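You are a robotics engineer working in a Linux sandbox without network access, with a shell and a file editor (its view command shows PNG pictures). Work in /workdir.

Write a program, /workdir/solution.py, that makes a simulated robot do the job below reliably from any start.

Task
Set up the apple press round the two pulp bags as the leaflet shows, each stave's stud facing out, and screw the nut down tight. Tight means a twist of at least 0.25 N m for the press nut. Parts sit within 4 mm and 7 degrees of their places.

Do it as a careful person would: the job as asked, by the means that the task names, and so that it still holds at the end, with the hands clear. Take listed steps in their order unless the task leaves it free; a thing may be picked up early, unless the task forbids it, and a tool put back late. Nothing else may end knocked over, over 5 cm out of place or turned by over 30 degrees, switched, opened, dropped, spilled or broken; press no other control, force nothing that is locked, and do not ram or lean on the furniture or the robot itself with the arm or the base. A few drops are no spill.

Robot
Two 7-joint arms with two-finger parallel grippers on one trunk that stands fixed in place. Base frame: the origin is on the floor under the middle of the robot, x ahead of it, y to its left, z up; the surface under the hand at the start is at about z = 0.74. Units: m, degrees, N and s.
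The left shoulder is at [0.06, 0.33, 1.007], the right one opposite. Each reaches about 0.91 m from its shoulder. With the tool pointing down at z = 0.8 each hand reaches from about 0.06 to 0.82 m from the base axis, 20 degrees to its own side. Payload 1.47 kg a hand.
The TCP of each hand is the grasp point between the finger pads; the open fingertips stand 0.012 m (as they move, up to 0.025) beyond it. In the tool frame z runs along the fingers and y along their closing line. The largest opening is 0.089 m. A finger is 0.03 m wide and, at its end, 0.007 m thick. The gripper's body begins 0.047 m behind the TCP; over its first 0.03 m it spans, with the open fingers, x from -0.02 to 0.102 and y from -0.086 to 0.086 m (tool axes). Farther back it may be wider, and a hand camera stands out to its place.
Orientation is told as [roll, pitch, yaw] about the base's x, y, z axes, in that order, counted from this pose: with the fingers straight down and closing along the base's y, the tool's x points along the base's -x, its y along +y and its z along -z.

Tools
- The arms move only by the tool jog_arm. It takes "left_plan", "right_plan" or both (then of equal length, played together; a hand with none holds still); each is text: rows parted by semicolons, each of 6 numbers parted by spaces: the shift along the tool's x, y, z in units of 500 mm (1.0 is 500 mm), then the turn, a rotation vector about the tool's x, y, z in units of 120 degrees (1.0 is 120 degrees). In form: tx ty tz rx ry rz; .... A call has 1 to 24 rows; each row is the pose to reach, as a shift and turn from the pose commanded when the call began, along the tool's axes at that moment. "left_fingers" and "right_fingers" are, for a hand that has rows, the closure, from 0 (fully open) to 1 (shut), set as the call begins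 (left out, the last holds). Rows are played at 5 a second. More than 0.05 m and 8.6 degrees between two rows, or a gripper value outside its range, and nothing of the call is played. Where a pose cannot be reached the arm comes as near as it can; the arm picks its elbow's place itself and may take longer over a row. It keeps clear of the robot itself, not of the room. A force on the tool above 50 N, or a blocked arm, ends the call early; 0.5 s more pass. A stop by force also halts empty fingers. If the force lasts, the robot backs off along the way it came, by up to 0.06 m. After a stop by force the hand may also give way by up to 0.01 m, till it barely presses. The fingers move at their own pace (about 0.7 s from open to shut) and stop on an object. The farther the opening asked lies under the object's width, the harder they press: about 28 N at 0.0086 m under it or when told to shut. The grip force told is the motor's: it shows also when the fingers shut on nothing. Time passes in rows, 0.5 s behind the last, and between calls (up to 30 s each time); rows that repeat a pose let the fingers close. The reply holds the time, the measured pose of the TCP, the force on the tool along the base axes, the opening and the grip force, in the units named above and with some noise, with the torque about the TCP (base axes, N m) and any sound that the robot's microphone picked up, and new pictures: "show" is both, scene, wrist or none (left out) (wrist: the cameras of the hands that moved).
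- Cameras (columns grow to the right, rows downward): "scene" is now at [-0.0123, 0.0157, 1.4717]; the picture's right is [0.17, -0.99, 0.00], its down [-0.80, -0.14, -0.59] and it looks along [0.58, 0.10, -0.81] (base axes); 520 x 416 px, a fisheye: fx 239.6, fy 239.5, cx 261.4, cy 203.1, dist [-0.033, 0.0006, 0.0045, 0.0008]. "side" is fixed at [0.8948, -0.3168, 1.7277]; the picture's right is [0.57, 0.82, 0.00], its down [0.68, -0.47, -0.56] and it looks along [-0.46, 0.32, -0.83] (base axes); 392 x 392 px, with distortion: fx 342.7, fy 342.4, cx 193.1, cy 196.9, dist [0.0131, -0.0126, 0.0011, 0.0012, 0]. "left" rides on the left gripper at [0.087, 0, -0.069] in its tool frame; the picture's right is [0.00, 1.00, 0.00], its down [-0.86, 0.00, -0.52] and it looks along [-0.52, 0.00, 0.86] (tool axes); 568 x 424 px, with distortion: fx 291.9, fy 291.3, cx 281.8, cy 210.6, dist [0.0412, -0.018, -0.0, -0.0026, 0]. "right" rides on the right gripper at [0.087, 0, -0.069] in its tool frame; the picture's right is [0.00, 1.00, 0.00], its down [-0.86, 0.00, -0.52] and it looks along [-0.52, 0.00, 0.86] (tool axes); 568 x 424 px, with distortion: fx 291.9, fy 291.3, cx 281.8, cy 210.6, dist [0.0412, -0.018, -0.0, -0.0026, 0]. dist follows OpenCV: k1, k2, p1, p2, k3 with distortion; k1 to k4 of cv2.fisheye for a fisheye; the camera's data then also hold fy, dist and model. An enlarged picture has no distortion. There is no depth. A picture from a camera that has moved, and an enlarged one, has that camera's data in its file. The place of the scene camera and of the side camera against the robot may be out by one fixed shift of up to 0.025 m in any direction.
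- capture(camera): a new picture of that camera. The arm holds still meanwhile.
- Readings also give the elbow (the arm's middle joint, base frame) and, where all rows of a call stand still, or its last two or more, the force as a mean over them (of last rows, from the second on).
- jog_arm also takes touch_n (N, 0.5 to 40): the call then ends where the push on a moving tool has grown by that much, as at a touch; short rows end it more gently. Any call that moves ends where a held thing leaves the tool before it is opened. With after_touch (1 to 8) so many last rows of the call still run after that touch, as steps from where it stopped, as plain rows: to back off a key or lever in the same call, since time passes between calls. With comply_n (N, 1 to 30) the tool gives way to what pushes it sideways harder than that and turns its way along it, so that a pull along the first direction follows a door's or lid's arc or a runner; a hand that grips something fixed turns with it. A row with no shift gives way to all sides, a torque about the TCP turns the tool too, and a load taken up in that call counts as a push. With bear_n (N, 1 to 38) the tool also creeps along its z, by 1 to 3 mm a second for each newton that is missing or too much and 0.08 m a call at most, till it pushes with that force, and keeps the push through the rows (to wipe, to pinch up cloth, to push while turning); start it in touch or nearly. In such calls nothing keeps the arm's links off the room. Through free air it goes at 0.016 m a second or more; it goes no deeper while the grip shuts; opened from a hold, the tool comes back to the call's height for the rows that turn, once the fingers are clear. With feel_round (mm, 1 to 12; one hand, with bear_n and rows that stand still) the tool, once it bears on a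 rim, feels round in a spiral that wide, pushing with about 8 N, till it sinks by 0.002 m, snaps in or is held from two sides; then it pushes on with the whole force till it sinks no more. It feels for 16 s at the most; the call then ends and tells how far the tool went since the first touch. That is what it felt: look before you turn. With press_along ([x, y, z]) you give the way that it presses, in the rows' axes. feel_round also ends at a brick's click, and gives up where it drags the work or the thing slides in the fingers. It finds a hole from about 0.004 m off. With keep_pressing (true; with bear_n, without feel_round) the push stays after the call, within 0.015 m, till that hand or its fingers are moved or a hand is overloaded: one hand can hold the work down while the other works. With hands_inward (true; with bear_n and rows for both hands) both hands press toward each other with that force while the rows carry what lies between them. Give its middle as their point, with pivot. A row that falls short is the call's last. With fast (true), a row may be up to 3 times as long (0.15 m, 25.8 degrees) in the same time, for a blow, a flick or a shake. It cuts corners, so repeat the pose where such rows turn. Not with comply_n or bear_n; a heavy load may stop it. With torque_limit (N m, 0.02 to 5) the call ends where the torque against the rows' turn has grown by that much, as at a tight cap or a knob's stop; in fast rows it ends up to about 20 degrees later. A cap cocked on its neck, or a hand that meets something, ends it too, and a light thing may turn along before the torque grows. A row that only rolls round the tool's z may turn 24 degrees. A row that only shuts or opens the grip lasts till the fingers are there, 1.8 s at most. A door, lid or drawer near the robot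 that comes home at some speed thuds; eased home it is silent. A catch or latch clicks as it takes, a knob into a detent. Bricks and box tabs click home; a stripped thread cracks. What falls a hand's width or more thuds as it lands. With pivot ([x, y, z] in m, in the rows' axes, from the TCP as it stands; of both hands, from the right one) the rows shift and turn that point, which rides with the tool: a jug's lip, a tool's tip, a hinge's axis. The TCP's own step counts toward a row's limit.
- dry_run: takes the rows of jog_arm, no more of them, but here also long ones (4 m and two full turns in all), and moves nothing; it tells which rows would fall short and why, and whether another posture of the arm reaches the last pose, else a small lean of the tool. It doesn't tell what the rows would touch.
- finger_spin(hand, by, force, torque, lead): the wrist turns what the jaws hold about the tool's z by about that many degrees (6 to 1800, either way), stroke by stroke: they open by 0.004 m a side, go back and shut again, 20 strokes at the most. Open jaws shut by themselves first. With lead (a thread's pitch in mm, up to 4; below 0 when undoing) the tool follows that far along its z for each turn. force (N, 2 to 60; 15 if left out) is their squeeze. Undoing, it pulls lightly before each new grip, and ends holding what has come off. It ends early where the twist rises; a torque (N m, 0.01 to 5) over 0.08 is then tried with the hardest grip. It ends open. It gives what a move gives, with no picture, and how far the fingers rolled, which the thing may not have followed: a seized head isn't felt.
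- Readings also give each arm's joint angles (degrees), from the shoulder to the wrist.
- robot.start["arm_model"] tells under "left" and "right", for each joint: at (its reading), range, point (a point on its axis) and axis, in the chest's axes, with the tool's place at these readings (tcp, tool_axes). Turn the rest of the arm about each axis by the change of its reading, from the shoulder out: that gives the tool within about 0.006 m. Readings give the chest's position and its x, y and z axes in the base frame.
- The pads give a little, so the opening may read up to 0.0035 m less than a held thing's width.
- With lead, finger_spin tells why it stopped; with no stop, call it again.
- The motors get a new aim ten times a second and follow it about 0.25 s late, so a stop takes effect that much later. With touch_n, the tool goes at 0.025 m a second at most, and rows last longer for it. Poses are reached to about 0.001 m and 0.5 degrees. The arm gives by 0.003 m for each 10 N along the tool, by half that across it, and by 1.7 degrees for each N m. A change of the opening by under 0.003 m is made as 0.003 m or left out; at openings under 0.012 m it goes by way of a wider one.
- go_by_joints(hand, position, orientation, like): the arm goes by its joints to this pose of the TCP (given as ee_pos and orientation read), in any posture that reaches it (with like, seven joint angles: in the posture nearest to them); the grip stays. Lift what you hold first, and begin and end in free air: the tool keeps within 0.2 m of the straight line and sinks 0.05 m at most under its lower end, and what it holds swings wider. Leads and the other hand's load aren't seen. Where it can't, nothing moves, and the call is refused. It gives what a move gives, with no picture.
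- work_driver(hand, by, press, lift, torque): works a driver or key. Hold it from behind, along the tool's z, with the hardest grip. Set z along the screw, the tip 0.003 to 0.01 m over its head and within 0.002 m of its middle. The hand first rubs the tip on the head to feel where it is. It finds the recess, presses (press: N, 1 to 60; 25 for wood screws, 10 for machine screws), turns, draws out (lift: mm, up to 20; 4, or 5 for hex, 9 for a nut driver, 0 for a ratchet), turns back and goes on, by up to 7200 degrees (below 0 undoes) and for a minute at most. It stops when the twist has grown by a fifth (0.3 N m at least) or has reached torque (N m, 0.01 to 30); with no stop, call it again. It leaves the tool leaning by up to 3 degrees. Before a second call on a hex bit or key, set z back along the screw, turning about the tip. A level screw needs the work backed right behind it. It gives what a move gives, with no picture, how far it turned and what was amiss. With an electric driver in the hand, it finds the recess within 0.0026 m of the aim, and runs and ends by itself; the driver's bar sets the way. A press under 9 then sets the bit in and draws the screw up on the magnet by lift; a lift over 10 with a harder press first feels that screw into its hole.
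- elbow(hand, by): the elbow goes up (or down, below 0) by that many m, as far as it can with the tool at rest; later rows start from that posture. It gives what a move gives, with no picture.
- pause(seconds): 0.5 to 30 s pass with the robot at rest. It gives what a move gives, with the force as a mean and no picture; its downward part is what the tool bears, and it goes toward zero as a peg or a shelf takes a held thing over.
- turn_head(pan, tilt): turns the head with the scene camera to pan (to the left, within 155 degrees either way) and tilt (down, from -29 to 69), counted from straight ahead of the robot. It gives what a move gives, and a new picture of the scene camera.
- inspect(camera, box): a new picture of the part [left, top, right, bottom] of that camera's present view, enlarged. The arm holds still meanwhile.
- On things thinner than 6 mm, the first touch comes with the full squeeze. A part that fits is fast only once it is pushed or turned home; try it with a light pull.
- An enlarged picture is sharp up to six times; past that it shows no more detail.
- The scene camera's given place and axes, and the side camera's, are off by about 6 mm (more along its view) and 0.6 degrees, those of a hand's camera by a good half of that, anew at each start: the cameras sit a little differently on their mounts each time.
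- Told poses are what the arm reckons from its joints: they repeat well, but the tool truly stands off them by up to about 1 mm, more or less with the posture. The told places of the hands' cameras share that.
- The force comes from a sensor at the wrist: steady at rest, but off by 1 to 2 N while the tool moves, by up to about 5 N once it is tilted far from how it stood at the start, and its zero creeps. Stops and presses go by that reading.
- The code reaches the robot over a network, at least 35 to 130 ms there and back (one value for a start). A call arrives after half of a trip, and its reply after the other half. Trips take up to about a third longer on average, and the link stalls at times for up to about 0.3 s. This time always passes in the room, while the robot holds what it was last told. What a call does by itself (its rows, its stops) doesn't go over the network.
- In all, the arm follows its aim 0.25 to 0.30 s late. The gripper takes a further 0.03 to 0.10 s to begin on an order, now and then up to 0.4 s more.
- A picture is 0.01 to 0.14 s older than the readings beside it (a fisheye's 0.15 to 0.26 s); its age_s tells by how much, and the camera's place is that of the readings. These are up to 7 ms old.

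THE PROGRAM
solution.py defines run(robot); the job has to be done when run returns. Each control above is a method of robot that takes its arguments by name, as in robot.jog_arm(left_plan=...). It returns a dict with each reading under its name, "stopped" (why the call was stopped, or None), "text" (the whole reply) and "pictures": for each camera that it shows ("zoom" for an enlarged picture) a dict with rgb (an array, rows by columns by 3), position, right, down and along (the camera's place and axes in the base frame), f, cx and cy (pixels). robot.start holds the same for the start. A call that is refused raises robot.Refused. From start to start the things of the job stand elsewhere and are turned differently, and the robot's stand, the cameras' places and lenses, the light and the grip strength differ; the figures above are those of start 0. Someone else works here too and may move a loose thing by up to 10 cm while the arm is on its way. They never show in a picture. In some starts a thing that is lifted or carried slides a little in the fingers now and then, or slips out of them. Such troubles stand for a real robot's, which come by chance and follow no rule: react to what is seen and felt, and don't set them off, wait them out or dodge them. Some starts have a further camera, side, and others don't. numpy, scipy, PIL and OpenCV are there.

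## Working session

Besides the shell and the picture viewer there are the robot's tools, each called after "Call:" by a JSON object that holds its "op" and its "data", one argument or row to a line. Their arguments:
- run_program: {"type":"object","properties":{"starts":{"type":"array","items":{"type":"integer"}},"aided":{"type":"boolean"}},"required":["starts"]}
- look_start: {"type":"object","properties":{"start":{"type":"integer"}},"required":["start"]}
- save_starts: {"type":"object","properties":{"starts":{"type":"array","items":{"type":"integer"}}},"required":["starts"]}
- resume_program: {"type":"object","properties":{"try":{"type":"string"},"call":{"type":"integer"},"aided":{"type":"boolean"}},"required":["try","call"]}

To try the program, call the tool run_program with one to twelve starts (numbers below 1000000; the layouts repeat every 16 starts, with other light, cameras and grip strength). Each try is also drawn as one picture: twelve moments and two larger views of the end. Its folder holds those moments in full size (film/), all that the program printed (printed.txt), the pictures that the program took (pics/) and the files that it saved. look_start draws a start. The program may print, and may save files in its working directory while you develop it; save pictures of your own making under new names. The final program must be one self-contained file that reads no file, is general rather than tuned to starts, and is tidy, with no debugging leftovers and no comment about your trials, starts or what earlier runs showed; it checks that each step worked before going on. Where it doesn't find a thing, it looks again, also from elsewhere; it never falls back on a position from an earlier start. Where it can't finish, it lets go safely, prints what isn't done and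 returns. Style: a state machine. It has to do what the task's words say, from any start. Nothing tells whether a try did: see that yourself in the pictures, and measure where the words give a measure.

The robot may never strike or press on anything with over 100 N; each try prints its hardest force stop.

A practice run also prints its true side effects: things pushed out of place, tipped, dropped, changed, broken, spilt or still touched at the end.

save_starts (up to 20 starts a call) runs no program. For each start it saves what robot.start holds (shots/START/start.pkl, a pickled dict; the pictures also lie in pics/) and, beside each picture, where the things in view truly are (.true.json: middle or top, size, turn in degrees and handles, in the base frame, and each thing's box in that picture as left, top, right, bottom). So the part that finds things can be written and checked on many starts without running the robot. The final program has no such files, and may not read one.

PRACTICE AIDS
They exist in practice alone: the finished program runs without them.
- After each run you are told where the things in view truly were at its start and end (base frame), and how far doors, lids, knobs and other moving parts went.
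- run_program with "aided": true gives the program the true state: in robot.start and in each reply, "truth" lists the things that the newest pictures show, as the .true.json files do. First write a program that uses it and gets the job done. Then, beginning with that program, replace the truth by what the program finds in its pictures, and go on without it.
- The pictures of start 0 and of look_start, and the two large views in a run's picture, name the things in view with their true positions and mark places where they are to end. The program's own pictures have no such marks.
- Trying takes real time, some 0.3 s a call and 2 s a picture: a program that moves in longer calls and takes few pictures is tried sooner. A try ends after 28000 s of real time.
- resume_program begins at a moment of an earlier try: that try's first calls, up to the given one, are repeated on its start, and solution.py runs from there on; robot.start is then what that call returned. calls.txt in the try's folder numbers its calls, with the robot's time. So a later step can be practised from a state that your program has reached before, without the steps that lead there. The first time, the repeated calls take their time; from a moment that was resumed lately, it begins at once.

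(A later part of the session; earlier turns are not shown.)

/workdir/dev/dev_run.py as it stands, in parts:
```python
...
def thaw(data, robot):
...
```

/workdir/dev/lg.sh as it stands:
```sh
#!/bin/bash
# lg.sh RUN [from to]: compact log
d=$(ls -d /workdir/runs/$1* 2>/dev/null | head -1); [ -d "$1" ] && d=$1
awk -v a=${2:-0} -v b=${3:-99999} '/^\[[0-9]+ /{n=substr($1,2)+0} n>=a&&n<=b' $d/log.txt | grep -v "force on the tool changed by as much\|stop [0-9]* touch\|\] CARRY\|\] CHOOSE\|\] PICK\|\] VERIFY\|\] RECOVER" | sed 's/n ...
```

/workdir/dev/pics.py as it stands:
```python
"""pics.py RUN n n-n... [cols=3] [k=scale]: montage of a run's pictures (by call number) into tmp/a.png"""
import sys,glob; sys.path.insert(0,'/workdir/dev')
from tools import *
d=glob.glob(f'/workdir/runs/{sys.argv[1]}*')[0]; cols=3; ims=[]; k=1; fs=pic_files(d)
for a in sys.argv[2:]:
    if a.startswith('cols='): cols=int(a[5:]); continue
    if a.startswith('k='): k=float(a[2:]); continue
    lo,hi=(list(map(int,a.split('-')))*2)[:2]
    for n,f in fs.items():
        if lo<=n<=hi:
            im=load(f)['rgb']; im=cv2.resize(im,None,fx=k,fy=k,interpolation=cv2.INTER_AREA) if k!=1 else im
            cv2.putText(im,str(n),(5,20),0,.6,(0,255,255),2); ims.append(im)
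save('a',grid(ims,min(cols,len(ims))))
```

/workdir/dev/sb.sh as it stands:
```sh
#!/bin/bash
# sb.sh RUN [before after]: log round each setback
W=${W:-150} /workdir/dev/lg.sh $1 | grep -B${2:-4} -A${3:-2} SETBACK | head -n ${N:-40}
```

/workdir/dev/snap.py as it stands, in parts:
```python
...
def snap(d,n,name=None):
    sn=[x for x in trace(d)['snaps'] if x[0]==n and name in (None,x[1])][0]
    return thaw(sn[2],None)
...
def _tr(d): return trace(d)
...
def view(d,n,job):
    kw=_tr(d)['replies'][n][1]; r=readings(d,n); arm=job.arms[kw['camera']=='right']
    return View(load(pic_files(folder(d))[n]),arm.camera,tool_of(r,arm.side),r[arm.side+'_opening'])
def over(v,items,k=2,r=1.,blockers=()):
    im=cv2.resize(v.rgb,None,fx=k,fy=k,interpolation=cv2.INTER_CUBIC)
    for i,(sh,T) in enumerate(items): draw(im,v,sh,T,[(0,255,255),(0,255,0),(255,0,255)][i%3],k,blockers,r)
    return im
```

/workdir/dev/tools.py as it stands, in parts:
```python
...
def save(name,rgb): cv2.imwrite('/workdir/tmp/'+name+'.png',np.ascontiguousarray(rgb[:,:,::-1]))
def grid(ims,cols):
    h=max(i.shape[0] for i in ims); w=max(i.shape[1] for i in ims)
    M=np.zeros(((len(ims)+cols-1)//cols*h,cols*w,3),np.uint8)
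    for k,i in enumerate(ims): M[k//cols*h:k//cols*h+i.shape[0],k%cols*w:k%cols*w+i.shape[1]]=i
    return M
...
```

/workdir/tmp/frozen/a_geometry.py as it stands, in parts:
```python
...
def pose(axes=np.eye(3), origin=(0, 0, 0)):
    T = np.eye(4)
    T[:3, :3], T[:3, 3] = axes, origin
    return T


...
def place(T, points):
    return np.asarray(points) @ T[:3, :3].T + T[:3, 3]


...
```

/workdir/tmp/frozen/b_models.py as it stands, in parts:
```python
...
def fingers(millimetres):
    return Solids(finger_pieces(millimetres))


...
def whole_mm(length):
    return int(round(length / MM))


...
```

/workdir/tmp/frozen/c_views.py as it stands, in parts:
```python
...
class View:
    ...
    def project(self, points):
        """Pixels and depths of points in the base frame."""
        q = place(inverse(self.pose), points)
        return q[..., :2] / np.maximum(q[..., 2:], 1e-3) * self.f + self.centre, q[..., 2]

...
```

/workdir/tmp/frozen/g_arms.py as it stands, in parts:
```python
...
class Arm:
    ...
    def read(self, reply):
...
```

View /workdir/tmp/a.png

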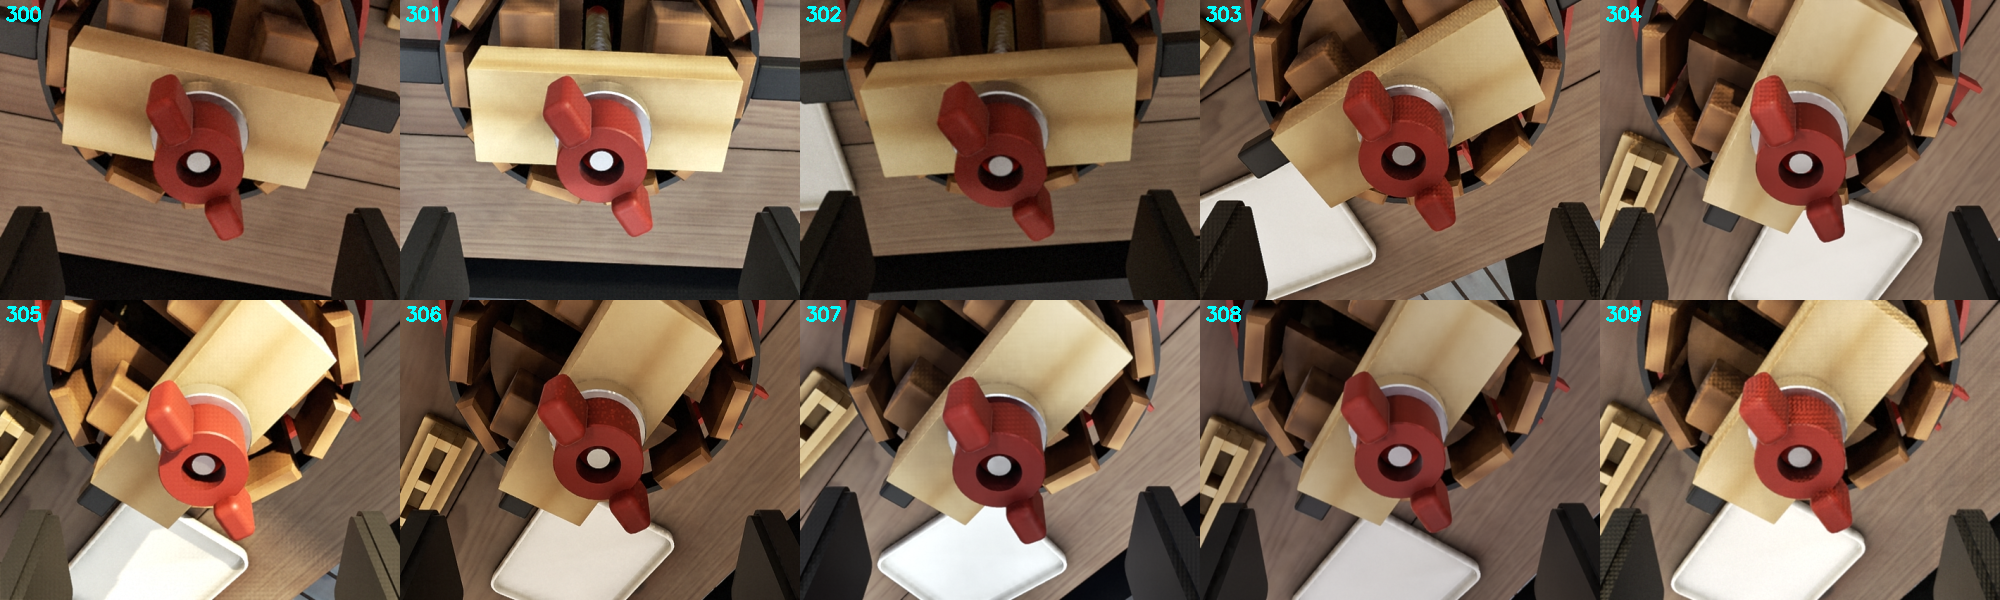

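View /workdir/runs/038_start305/film.png

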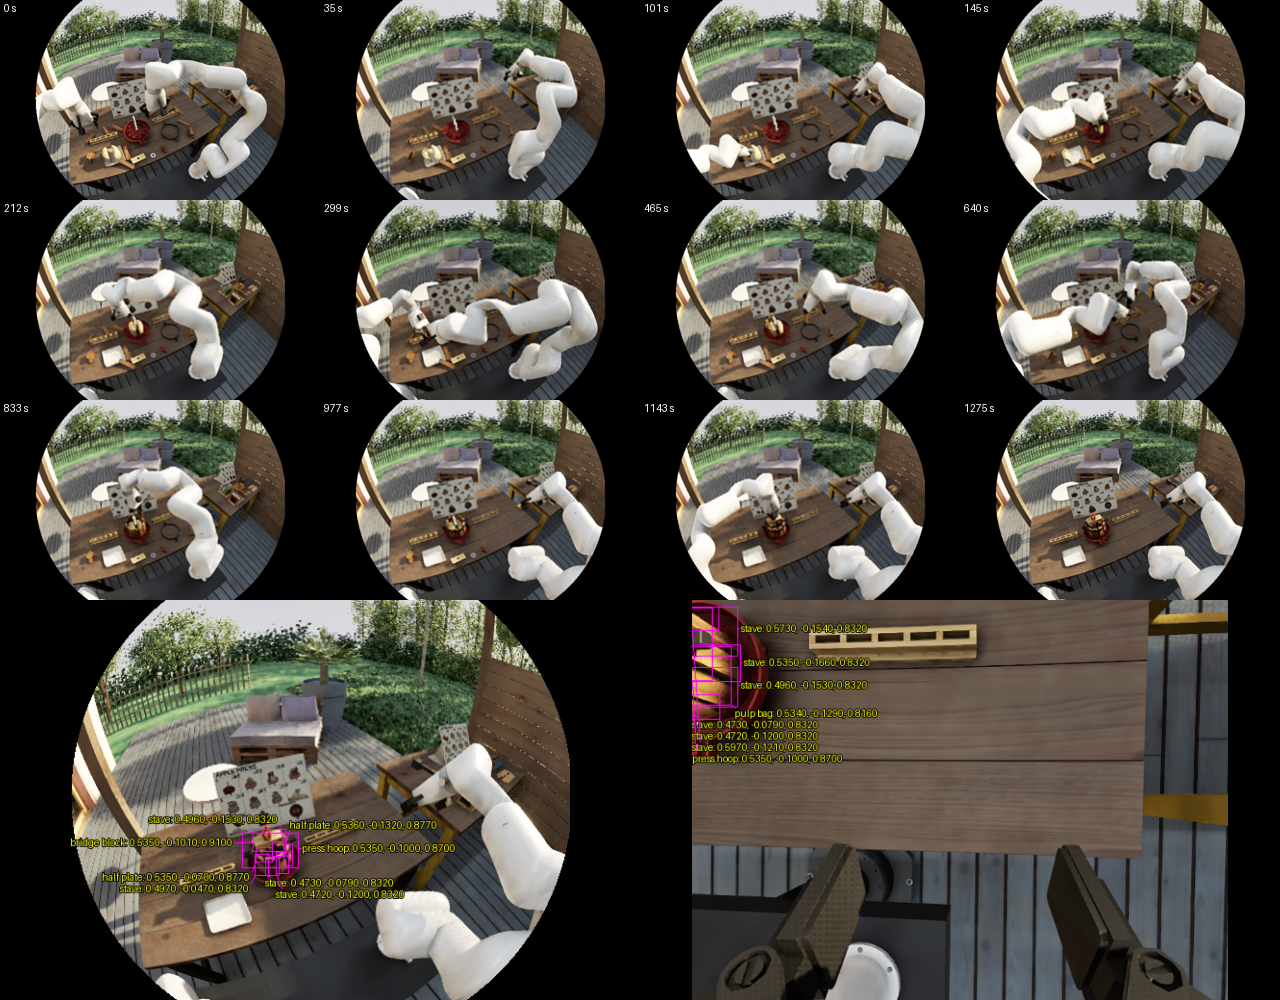

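```bash
cd /workdir; for r in 300 307; do echo == $r; N=24 W=160 sh dev/sb.sh 038_start$r 5 1; done; echo == 303; W=150 sh dev/lg.sh 038_start303 | grep -B22 -A2 "hoop stopped" | cut -c1-130
```

```text
== 300
 seated stave True q 0.87 n 108.0 [0.4 0.9 -0. 0.5 -0. 0.1]
[322 t=667,133] LOOK Pick r stave at [300 310 749] tip [-24 0 22] z [0.44 -0.21 -0.87] o0.039 way 2
 stud False flip 0 [nan nan 0.14 0.14]
 refit stave True q 0.738 c 0.996 n 131.0 [0.8 1.1 0.8 0.3 -0. 0. ]
 ease [-0.7 39.9 -73.8 0.1 0.1 -0.4] [0. 0.3 -0.1]
 SETBACK the right arm fell short
[328 t=678,133] SURVEY 
--
[342 t=703,139] LOOK Pick r stave at [299 310 749] tip [-26 0 -26] z [0.15 0.46 -0.88] o0.039 way 2
 stud False flip 0 [nan nan 0.12 0.12]
 refit stave True q 0.774 c 0.99 n 92.0 [-0.7 1.4 -1.6 0.1 0. -0. ]
 ease [-0. -0.3 -0.3 -0.1 -0.1 0.1] [0.3 0.1 0. ]
 grip 38.9 [0.1 0.3 0.7] [0.1 1.2 -0.2]
 SETBACK the right hand missed the stave
 feel False [-0.6 -0.5 0.2 0. 0. 0. ] [0.7 -0.1 0.3 -0.01 0.08 0.06]
--
[505 t=1008,160] LOOK Pick l washer at [312 -47 745] tip [0 0 26] z [-0. -0. -1.] o0.045 way 2
 refit washer True q 0.712 c 0.866 n 61.0 [0.5 -0.3 -0.1 0. -0. 2.4]
 ease [0.8 0.2 -0.2 -0.1 0. -0. ] [0.3 -0.1 0.4]
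 grip 36.0 [0.1 -0.1 0.4] [0.7 0.3 0. ]
 stop 513 stopped in row 5 (left hand): the held thing left the tool; the commanded pose is now the measured one
 SETBACK the washer left the left hand
[515 t=1022,160] SURVEY 
== 307
 load stave q 0.844 n 83.0 [0. -0.9 1. -2.2 -0.3 0. ]
 press press base q 0.891 n 162.0 [0.3 0.3 -0. 0. -0. 0.1]
[281 t=548,106] SEAT 
 feel True [-10.5 1.3 -22.5 -0.1 0.3 -0. ] [-1. 0.1 0.4 -0.02 -0.13 0.01]
 round [-0.7 2. 18.3 0.3 -0.7 -0.3] [-0.7 -0.7 6.6 -0.09 -0.29 0. ]
 SETBACK the left arm fell short
[287 t=574,107] LINE_UP Placing l stave at [486 -162 971] tip [517 -153 891] z [0.32 0.23 -0.92] o0.02 seat 8
== 303
 grip 10.0 [-0.6 -0.9 -1.1] [-0.5 0.8 0.1]
[344 t=775,197] LINE_UP Placing r stave at [485 140 953] tip [618 -104 894] z [0.29 0.21 -0.93] o0.02 seat 8
 load stave q 0.876 n 81.0 [0.1 0.6 -0.5 -0.4 0.1 0. ]
 press press base q 0.851 n 131.0 [0. 0.2 -0. 0. -0. -0. ]
[349 t=787,197] SEAT 
 feel True [-2.3 -0.1 -5.2 -0.1 -0.2 0.2] [0. 0.6 0.4 0.01 0. -0.01]
 seated stave True q 0.824 n 81.0 [0.3 -0. 0.4 -0.7 -0.1 0. ]
[354 t=795,197] TRUE_UP 
 leans [0.67 0.57 0.43 0.38 0.93 0.26 0.82 0.85 0.67 0.9 ] 
[363 t=813,199] LOOK Pick r hoop at [442 -328 748] tip [0 -89 27] z [0. -0. -1.] o0.027 way 2
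 refit hoop True q 0.907 c 0.694 n 241.0 [-0.2 0.1 -0.4 -0. -0. 0.1]
 ease [0.3 0.5 -0. 0. 0.1 -0.1] [-0.3 -0.5 0.3]
 grip 18.0 [-1.3 -0.2 1.2] [0.1 0.4 0.7]
 load hoop q 0.854 n 89.0 [-0.2 -0.3 1.2 0.1 -0.2 -0.1]
[372 t=829,200] LINE_UP Placing r hoop at [443 -329 869] tip [585 38 888] z [0. 0. -1.] o0.028 seat 0
 load hoop q 0.843 n 89.0 [-0.1 -0.1 0. -0. -0.1 0. ]
 load hoop q 0.811 n 89.0 [-0.1 -0. 0.1 0.1 0.1 0. ]
 press press base q 0.814 n 288.0 [0.1 0.1 0.1 -0. -0. 0.1]
 press press base q 0.87 n 232.0 [-0.6 0. -0.1 0. -0. 0. ]
 load hoop q 0.836 n 353.0 [0. 0.2 -0.4 -0.1 -0.2 0. ]
[382 t=851,201] SEAT 
 feel True [-0.4 1. -3.6 -0.3 -0.8 0.2] [-0.8 -0.7 -1.7 0.13 -0.08 -0.04]
 SETBACK the hoop stopped 14 mm over its seat
[388 t=862,201] SET_DOWN 
 feel True [-0.5 -0.2 -26.8 0.2 -0.4 0.3] [-0.5 -0.5 -2. 0.07 -0.25 0. ]
```

```bash
cd /workdir; cat dev/calls.py | head -20; python3 dev/calls.py 038_start300 323 328 | cut -c1-330; echo; python3 dev/calls.py 038_start307 280 288| cut -c1-330; echo;  python3 dev/calls.py 038_start303 381 388| cut -c1-330; W=150 sh dev/lg.sh 038_start303 388 440 | head -50; python3 dev/pics.py 038_start300 326-346 cols=4 k=0.5
```

```text
"""calls.py RUN a b: readings of calls"""
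import sys,glob,pickle,numpy as np
np.set_printoptions(precision=2,suppress=True,linewidth=200)
R=pickle.load(open(glob.glob(f'/workdir/runs/{sys.argv[1]}*')[0]+'/trace.pkl','rb'))['replies']; t=0
for n in range(int(sys.argv[2]),int(sys.argv[3])+1):
    if n not in R: continue
    name,kw,r,p=R[n]; side=kw.get('hand') or kw.get('camera') or ('left' if 'left_plan' in kw else 'right')
    if name in('inspect','capture'): print(n,name,side); continue
    rows=len(kw.get(side+'_plan','').split(';'))
    print(n,name[:5],side[0],'t',r['t'],'rows',rows,{k:(round(v,2) if isinstance(v,float) else v) for k,v in kw.items() if k[-4:]!='plan' and k not in('hand','position','orientation','like')} or '',(np.array(r[side+'_ee_pos'])*1000).round(1),np.array(r[side+'_orientation']),'F',np.array(r[side+'_contact_force']),'M',np.array(r[side+'_moment']),'w',r[side+'_opening'],(r['stopped'] or '')[:int(sys.argv[4]) if len(sys.argv)>4 else 60])
    if 'text' in sys.argv: print(r['text'])
323 go_by r t 671.5 rows 1  [ 427.1  -47.2 1092.8] [   0.  -21. -144.] F [-0.2  0.1  0.2] M [-0.02 -0.02  0.02] w 0.02 
324 go_by r t 673.2 rows 1  [279.3 295.3 893.4] [  29.5   -0.3 -115.2] F [ 1.1  0.2 -0.2] M [-0.05  0.09 -0.03] w 0.02 
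325 inspect right
326 jog_a r t 675.3 rows 7 {'right_fingers': 0.56} [277.7 294.6 856.9] [  29.3   -0.3 -114.9] F [ 0.   0.3 -0.1] M [-0.05  0.02 -0.02] w 0.0389 
327 pause r t 676.4 rows 1 {'seconds': 0.5} [278.2 294.4 856.7] [  29.1   -0.3 -114.9] F [0.3 0.1 0. ] M [-0.01  0.05 -0.01] w 0.0389 
328 jog_a r t 678.5 rows 7  [277.9 294.5 901.7] [  29.1   -0.3 -114.9] F [0.7 0.2 0. ] M [-0.02  0.08 -0.05] w 0.0389 

280 jog_a l t 548.0 rows 9  [ 480.2 -183.7  920.5] [  0.  -20.9  -0.2] F [-0.3  0.2 -0.5] M [-0.04 -0.07  0.01] w 0.0101 
281 inspect left
282 jog_a l t 549.9 rows 6  [ 479.  -161.4  918.1] [  0.  -23.5  -0.2] F [-0.8 -0.2 -0.5] M [ 0.02 -0.14  0.03] w 0.0101 
283 jog_a l t 551.5 rows 10 {'touch_n': 5} [ 479.8 -162.1  910.5] [  0.1 -22.9  -0.2] F [-1.   0.1  0.4] M [-0.02 -0.13  0.01] w 0.0101 stopped in row 5 (left hand): the force on the tool changed 
284 jog_a l t 568.6 rows 2 {'bear_n': 8, 'feel_round': 3} [ 480.6 -160.2  908.9] [ -0.7 -23.5  -0.2] F [-0.7 -0.7  6.6] M [-0.09 -0.29  0.  ] w 0.0101 
285 jog_a l t 570.2 rows 5  [ 479.1 -158.6  911.1] [  0.2 -23.2  -1.1] F [-0.9 -1.6  0.1] M [-0.15 -0.05  0.01] w 0.0101 
286 pause r t 571.3 rows 1 {'seconds': 0.5} [ 320.1 -510.7 1067.5] [ -6.3  30.2 177.4] F [-0.2 -0.6  1.2] M [0.07 0.06 0.06] w 0.0441 
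287 jog_a l t 573.9 rows 10  [ 479.7 -159.1 1031.1] [  0.5 -22.9  -1.2] F [-0.9  0.4 -0.6] M [-0.06 -0.14 -0.02] w 0.0101 
288 go_by l t 576.2 rows 1  [ 529.3 -171.6  978.8] [  0.1 -23.5  35.6] F [-0.7 -0.3 -0.7] M [ 0.06 -0.12  0.  ] w 0.0101 

381 go_by l t 850.9 rows 1  [ 462.9  -20.9 1002.7] [-36.6 -17.1  41.1] F [ 0.2  0.7 -0.3] M [-0.11 -0.01 -0.06] w 0.024 
382 inspect left
383 jog_a r t 852.0 rows 2  [584.9  38.6 933. ] [  0.1   0.2 -89.9] F [-0.4 -0.7 -2.7] M [ 0.31 -0.04  0.  ] w 0.018 
384 jog_a r t 853.4 rows 4  [584.8  38.5 932.8] [  0.1   0.2 -89.9] F [-0.4 -0.6 -2.8] M [ 0.31 -0.05  0.  ] w 0.018 
385 jog_a r t 856.7 rows 12 {'touch_n': 3} [586.1  38.2 900.9] [  0.6  -0.7 -90. ] F [-0.8 -0.7 -1.7] M [ 0.13 -0.08 -0.04] w 0.018 stopped in row 12 (right hand): the force on the tool change
386 jog_a r t 858.9 rows 8  [585.6  38.2 931.6] [  0.5   0.1 -89.9] F [-0.6 -0.6 -2.9] M [ 0.3  -0.08 -0.01] w 0.018 
387 pause r t 860.0 rows 1 {'seconds': 0.5} [585.6  38.2 931.7] [  0.5   0.1 -89.9] F [-0.5 -0.6 -2.8] M [ 0.3  -0.06  0.  ] w 0.018 
388 jog_a r t 861.9 rows 6  [585.7  38.3 946.5] [  0.5   0.  -89.9] F [-0.3 -0.5 -2.8] M [ 0.29 -0.04 -0.01] w 0.018 
[388 t=862,201] SET_DOWN 
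 feel True [-0.5 -0.2 -26.8 0.2 -0.4 0.3] [-0.5 -0.5 -2. 0.07 -0.25 0. ]
[397 t=891,205] SURVEY 
 found press:1 leafl:1 rack:2 bag:2 tray:1 bridg:1 hoop:1 washe:1 nut:1 half :2 stave:10 
[404 t=899,207] TRUE_UP 
 leans [0.28 0.68 0.22 0.43 0.91 0.14 0.55 0.93 0.79 0.69] 
[411 t=912,208] LOOK Pick r hoop at [485 -310 748] tip [0 -89 26] z [-0. 0. -1.] o0.027 way 2
 refit hoop True q 0.897 c 0.694 n 241.0 [-0.1 -0.1 0.5 -0.3 0.1 0. ]
 ease [-0.1 0.4 -0.3 0.1 -0.1 0. ] [-0.7 -0.7 0. ]
 grip 18.0 [-1.4 -0.6 0. ] [-0.3 0.4 0.7]
 load hoop q 0.812 n 91.0 [0.1 0.3 0.3 -0.1 0.1 -0. ]
[420 t=929,209] LINE_UP Placing r hoop at [486 -310 868] tip [585 -140 889] z [-0. 0. -1.] o0.028 seat 0
 load hoop q 0.807 n 92.0 [-0. -0.4 0.5 0.1 0. 0.1]
 load hoop q 0.805 n 94.0 [0. 0.5 -1.4 -0.7 -0.1 0. ]
 press press base q 0.809 n 288.0 [-0.2 0. -0. 0. -0. 0.1]
 press press base q 0.893 n 276.0 [-0.2 0.2 -0.1 0. -0. -0. ]
 load hoop q 0.914 n 263.0 [0.4 -0.5 0.8 0.8 0.1 0.2]
[427 t=943,210] SEAT 
 feel False [0.1 0.1 0.6 -0.4 -0. -0.2] [-0.5 -0.9 -2.7 -0.11 -0.08 0. ]
 settle [0.33 -0.12 8.97] [0. -0.1 -2.6 -0.22 0. 0. ] 
 settle [0.55 -0.3 6.55] [0.1 -0.1 -2.4 -0.23 0.01 0. ] 
 settle [-0.45 0.4 5.55] [0.1 0.1 -2.6 -0.25 0.01 0. ] 
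 settle [0.23 0.07 5.28] [0.1 0.1 -2.6 -0.26 0.01 0. ] 
 settle [-0.68 -0.2 3.86] [-0.2 0. -2.5 -0.23 -0.03 0. ] 
 settle [0.31 0.24 3.12] [0.1 0.2 -2.7 -0.27 0.02 0. ] 
 settle [-0.11 0.18 2.47] [-0.1 0. -2.6 -0.24 -0.02 0. ] 
 settle [0.21 -0.2 0.65] [0.1 0.2 -2.7 -0.26 0.01 0. ] 
 settle [-0.44 -0.21 0.07] [0. 0.3 -2. -0.2 -0.02 -0.01] 
 settle [-0.28 -0.06 -0.08] [-0.1 0.3 -0.3 -0.08 -0.02 -0.02] 
 settle [-0.28 -0.06 -0.08] [0.1 0.2 -0.2 -0.07 -0.01 -0.02] 
 settle [-0.24 0.09 -0.04] [0.1 0.2 0.4 0.22 0.01 -0.01] 
 settle [-0.24 0.14 0.02] [0.1 0.2 -0.4 0.01 -0.01 0. ] 
```

```bash
cd /workdir; for r in 300 302 305; do W=130 sh dev/lg.sh 038_start$r | grep -B5 "missed" | cut -c1-130; done; python3 dev/calls.py 038_start300 346 351 | cut -c1-230; python3 dev/calls.py 038_start300 349 349 200 text | cut -c1-400
```

```text
[342 t=703,139] LOOK Pick r stave at [299 310 749] tip [-26 0 -26] z [0.15 0.46 -0.88] o0.039 way 2
 stud False flip 0 [nan nan 0.12 0.12]
 refit stave True q 0.774 c 0.99 n 92.0 [-0.7 1.4 -1.6 0.1 0. -0. ]
 ease [-0. -0.3 -0.3 -0.1 -0.1 0.1] [0.3 0.1 0. ]
 grip 38.9 [0.1 0.3 0.7] [0.1 1.2 -0.2]
 SETBACK the right hand missed the stave
[76 t=154,46] LOOK Pick r stave at [618 -358 751] tip [-22 0 -4] z [0.13 0.32 -0.94] o0.039 way 2
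 stud False flip 0 [nan nan -0.02 0.01]
 refit stave True q 0.822 c 0.824 n 93.0 [0.2 -1. -1.4 -0. -0. -0. ]
 ease [0.4 -0. -0.3 0. 0.1 0.2] [-0.1 -0.2 0.1]
 grip 39.9 [-0.1 -0.1 0.2] [0.4 0.2 0.3]
 SETBACK the right hand missed the stave
[346 t=742,190] LOOK Pick l stave at [403 34 747] tip [-23 -6 36] z [0.08 0.19 -0.98] o0.039 way 2
 stud False flip 0 [nan nan 0.27 0.28]
 refit stave True q 0.865 c 0.975 n 90.0 [-0.6 -0.6 0.3 0.2 -0.1 0. ]
 ease [0.3 -0. -0.3 -0.1 -0.2 0.2] [-0.2 0.4 -0.6]
 grip 39.0 [-0.4 0.1 -0.3] [-0.2 0. 0.5]
 SETBACK the left hand missed the stave
346 inspect right
347 jog_a r t 716.1 rows 7 {'right_fingers': 0.56} [289.2 285.4 801.6] [  -4.4   28.3 -117.3] F [0.3 0.6 0.8] M [-0.14  0.05  0.02] w 0.0389 
348 jog_a r t 717.7 rows 5 {'touch_n': 6} [287.5 285.3 777.5] [  -4.4   28.2 -117.3] F [0.3 0.1 0. ] M [-0.02  0.05  0.04] w 0.0389 
349 jog_a r t 718.7 rows 1 {'right_fingers': 1.0} [286.1 289.5 787.9] [  -5.    29.  -117.3] F [-2.2  0.5 12.1] M [0.   0.29 0.05] w 0.0136 
350 jog_a r t 720.8 rows 1 {'right_fingers': 0.56} [286.5 289.9 790.2] [  -5.    29.1 -117.3] F [0.1 0.3 0.7] M [-0.08  0.02  0.02] w 0.0389 
351 pause r t 721.9 rows 1 {'seconds': 0.5} [286.4 289.9 790.2] [  -5.    29.1 -117.3] F [0.2 0.  0.5] M [-0.03  0.02  0.04] w 0.0389 
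349 jog_a r t 718.7 rows 1 {'right_fingers': 1.0} [286.1 289.5 787.9] [  -5.    29.  -117.3] F [-2.2  0.5 12.1] M [0.   0.29 0.05] w 0.0136 
t: 718.7
left_ee_pos: [0.3204, 0.5108, 1.0666]
left_orientation: [6.0, 30.4, -177.4]
left_contact_force: [0.2, 1.2, -0.3]
left_mean force: [0.14, 1.18, -0.25]
left_moment: [-0.15, 0.02, -0.1]
left_opening: 0.0884
left_gripper_force: 0.0
left_joint angles: [-30.7, -50.5, -15.3, 148.2, 13.7, 62.0, -46.0]
left_elbow: [-0.1139, 0.2431, 1.2321]
right_ee_pos: [0.2861, 0.2895, 0.7879]
right_orientation: [-5.0, 29.0, -117.3]
right_contact_force: [-2.2, 0.5, 12.1]
right_mean force: [-1.3, 0.12, 7.79]
right_moment: [0.0, 0.29, 0.05]
right_opening: 0.0136
right_gripper_force: 28.6
right_joint angles: [63.2, 37.4, 5.9, 109.2, -9.5, 4.3, 12.4]
right_elbow: [0.154, -0.131, 1.2079]
right joints allow a turn about the tool's z of: [220.0, -230.0]
chest position: [-0.0001, -0.0, 1.0069]
chest axes: [[1.0, 0.0, 0.0002], [0.0, 1.0, 0.0001], [-0.0002, -0.0001, 1.0]]
head pan, tilt: [-6.0, 60.1]
```

```bash
cd /workdir; for x in "302 79 84" "305 350 354"; do set -- $x; python3 dev/calls.py 038_start$1 $2 $3 | cut -c1-200; done
cat > tmp/t4.py <<'E'
exec(open('/workdir/dev/snap.py').read())
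ims=[]
for run,n0 in (('038_start300',342),('038_start302',76),('038_start305',346)):
    S=_tr(run)['snaps']; n,name,data=[s for s in S if s[0]>n0 and s[1]=='pick'][0]
    job=thaw(data,None); arm,part,tool,posture,way,opening,grasp=job.plan
    v=view(run,n,job); print(run,n,'part axes',part.pose[:3,:3].round(2).tolist(),(part.middle*1000).round())
    im=over(v,[(STAVE,part.pose)],k=1)
    for pc in fingers(whole_mm(opening)).pieces[::3]:
        cv2.polylines(im,[cv2.convexHull(v.project(place(tool,pc))[0].astype(np.int32))],True,(255,0,255),1)
    ims.append(im)
    n2=[s for s in S if s[0]>n and s[1]=='pick'][0][0]; ims.append(view(run,n2,job).rgb)
save('a',grid(ims[::2]+ims[1::2],3))
E
python3 tmp/t4.py
```

```text
79 inspect right
80 jog_a r t 162.8 rows 7 {'right_fingers': 0.56} [ 619.8 -367.2  797.8] [-19.6  -4.2 145.7] F [-0.1 -0.2  0.2] M [ 0.02 -0.01  0.  ] w 0.0397 
81 jog_a r t 164.4 rows 5 {'touch_n': 6} [ 620.1 -368.1  774.4] [-19.6  -4.2 145.7] F [-0.1 -0.2  0.1] M [ 0.03 -0.02 -0.01] w 0.0397 
82 jog_a r t 165.6 rows 1 {'right_fingers': 1.0} [ 619.7 -367.6  775. ] [-19.6  -4.2 145.9] F [-0.2 -0.7  1.5] M [-0.02 -0.04 -0.02] w 0.0 
83 jog_a r t 166.8 rows 1 {'right_fingers': 0.55} [ 619.9 -367.4  773.8] [-19.6  -4.2 145.9] F [-0.1 -0.1  0.2] M [ 0.01 -0.01  0.  ] w 0.0399 
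84 pause r t 167.8 rows 1 {'seconds': 0.5} [ 619.8 -367.5  773.8] [-19.6  -4.2 145.9] F [-0.2 -0.2  0.2] M [ 0.01 -0.02  0.  ] w 0.0399 
350 jog_a l t 751.0 rows 8 {'left_fingers': 0.56} [436.6  28.7 800.3] [-11.4   4.4 178. ] F [ 0.1  0.2 -0.5] M [ 0.01  0.01 -0.01] w 0.039 
351 jog_a l t 752.6 rows 5 {'touch_n': 6} [436.8  28.2 776.6] [-11.    4.1 178. ] F [-0.2  0.4 -0.6] M [-0.02 -0.04 -0.02] w 0.039 
352 jog_a l t 753.6 rows 1 {'left_fingers': 1.0} [438.1  27.4 781.1] [-11.2   4.2 178. ] F [-0.6  1.5  7.6] M [ 0.17  0.07 -0.04] w 0.0154 
353 jog_a l t 755.5 rows 1 {'left_fingers': 0.56} [439.   27.8 783.3] [-11.4   4.1 178.1] F [-0.4  0.1 -0.3] M [ 0.02 -0.06 -0.04] w 0.039 
354 pause r t 756.6 rows 1 {'seconds': 0.5} [ 321.  -510.6 1068. ] [ -6.   30.2 177.3] F [ 0.1 -0.2  0.4] M [0.02 0.03 0.01] w 0.0442 
038_start300 346 part axes [[-0.06, -0.9, 0.42], [0.04, 0.42, 0.91], [-1.0, 0.07, 0.01]] [297. 309. 750.]
038_start302 79 part axes [[0.13, -0.55, -0.83], [0.32, -0.77, 0.56], [-0.94, -0.33, 0.07]] [ 620. -358.  751.]
038_start305 349 part axes [[0.07, 0.04, 1.0], [-0.05, 1.0, -0.03], [-1.0, -0.05, 0.08]] [403.  34. 747.]
```

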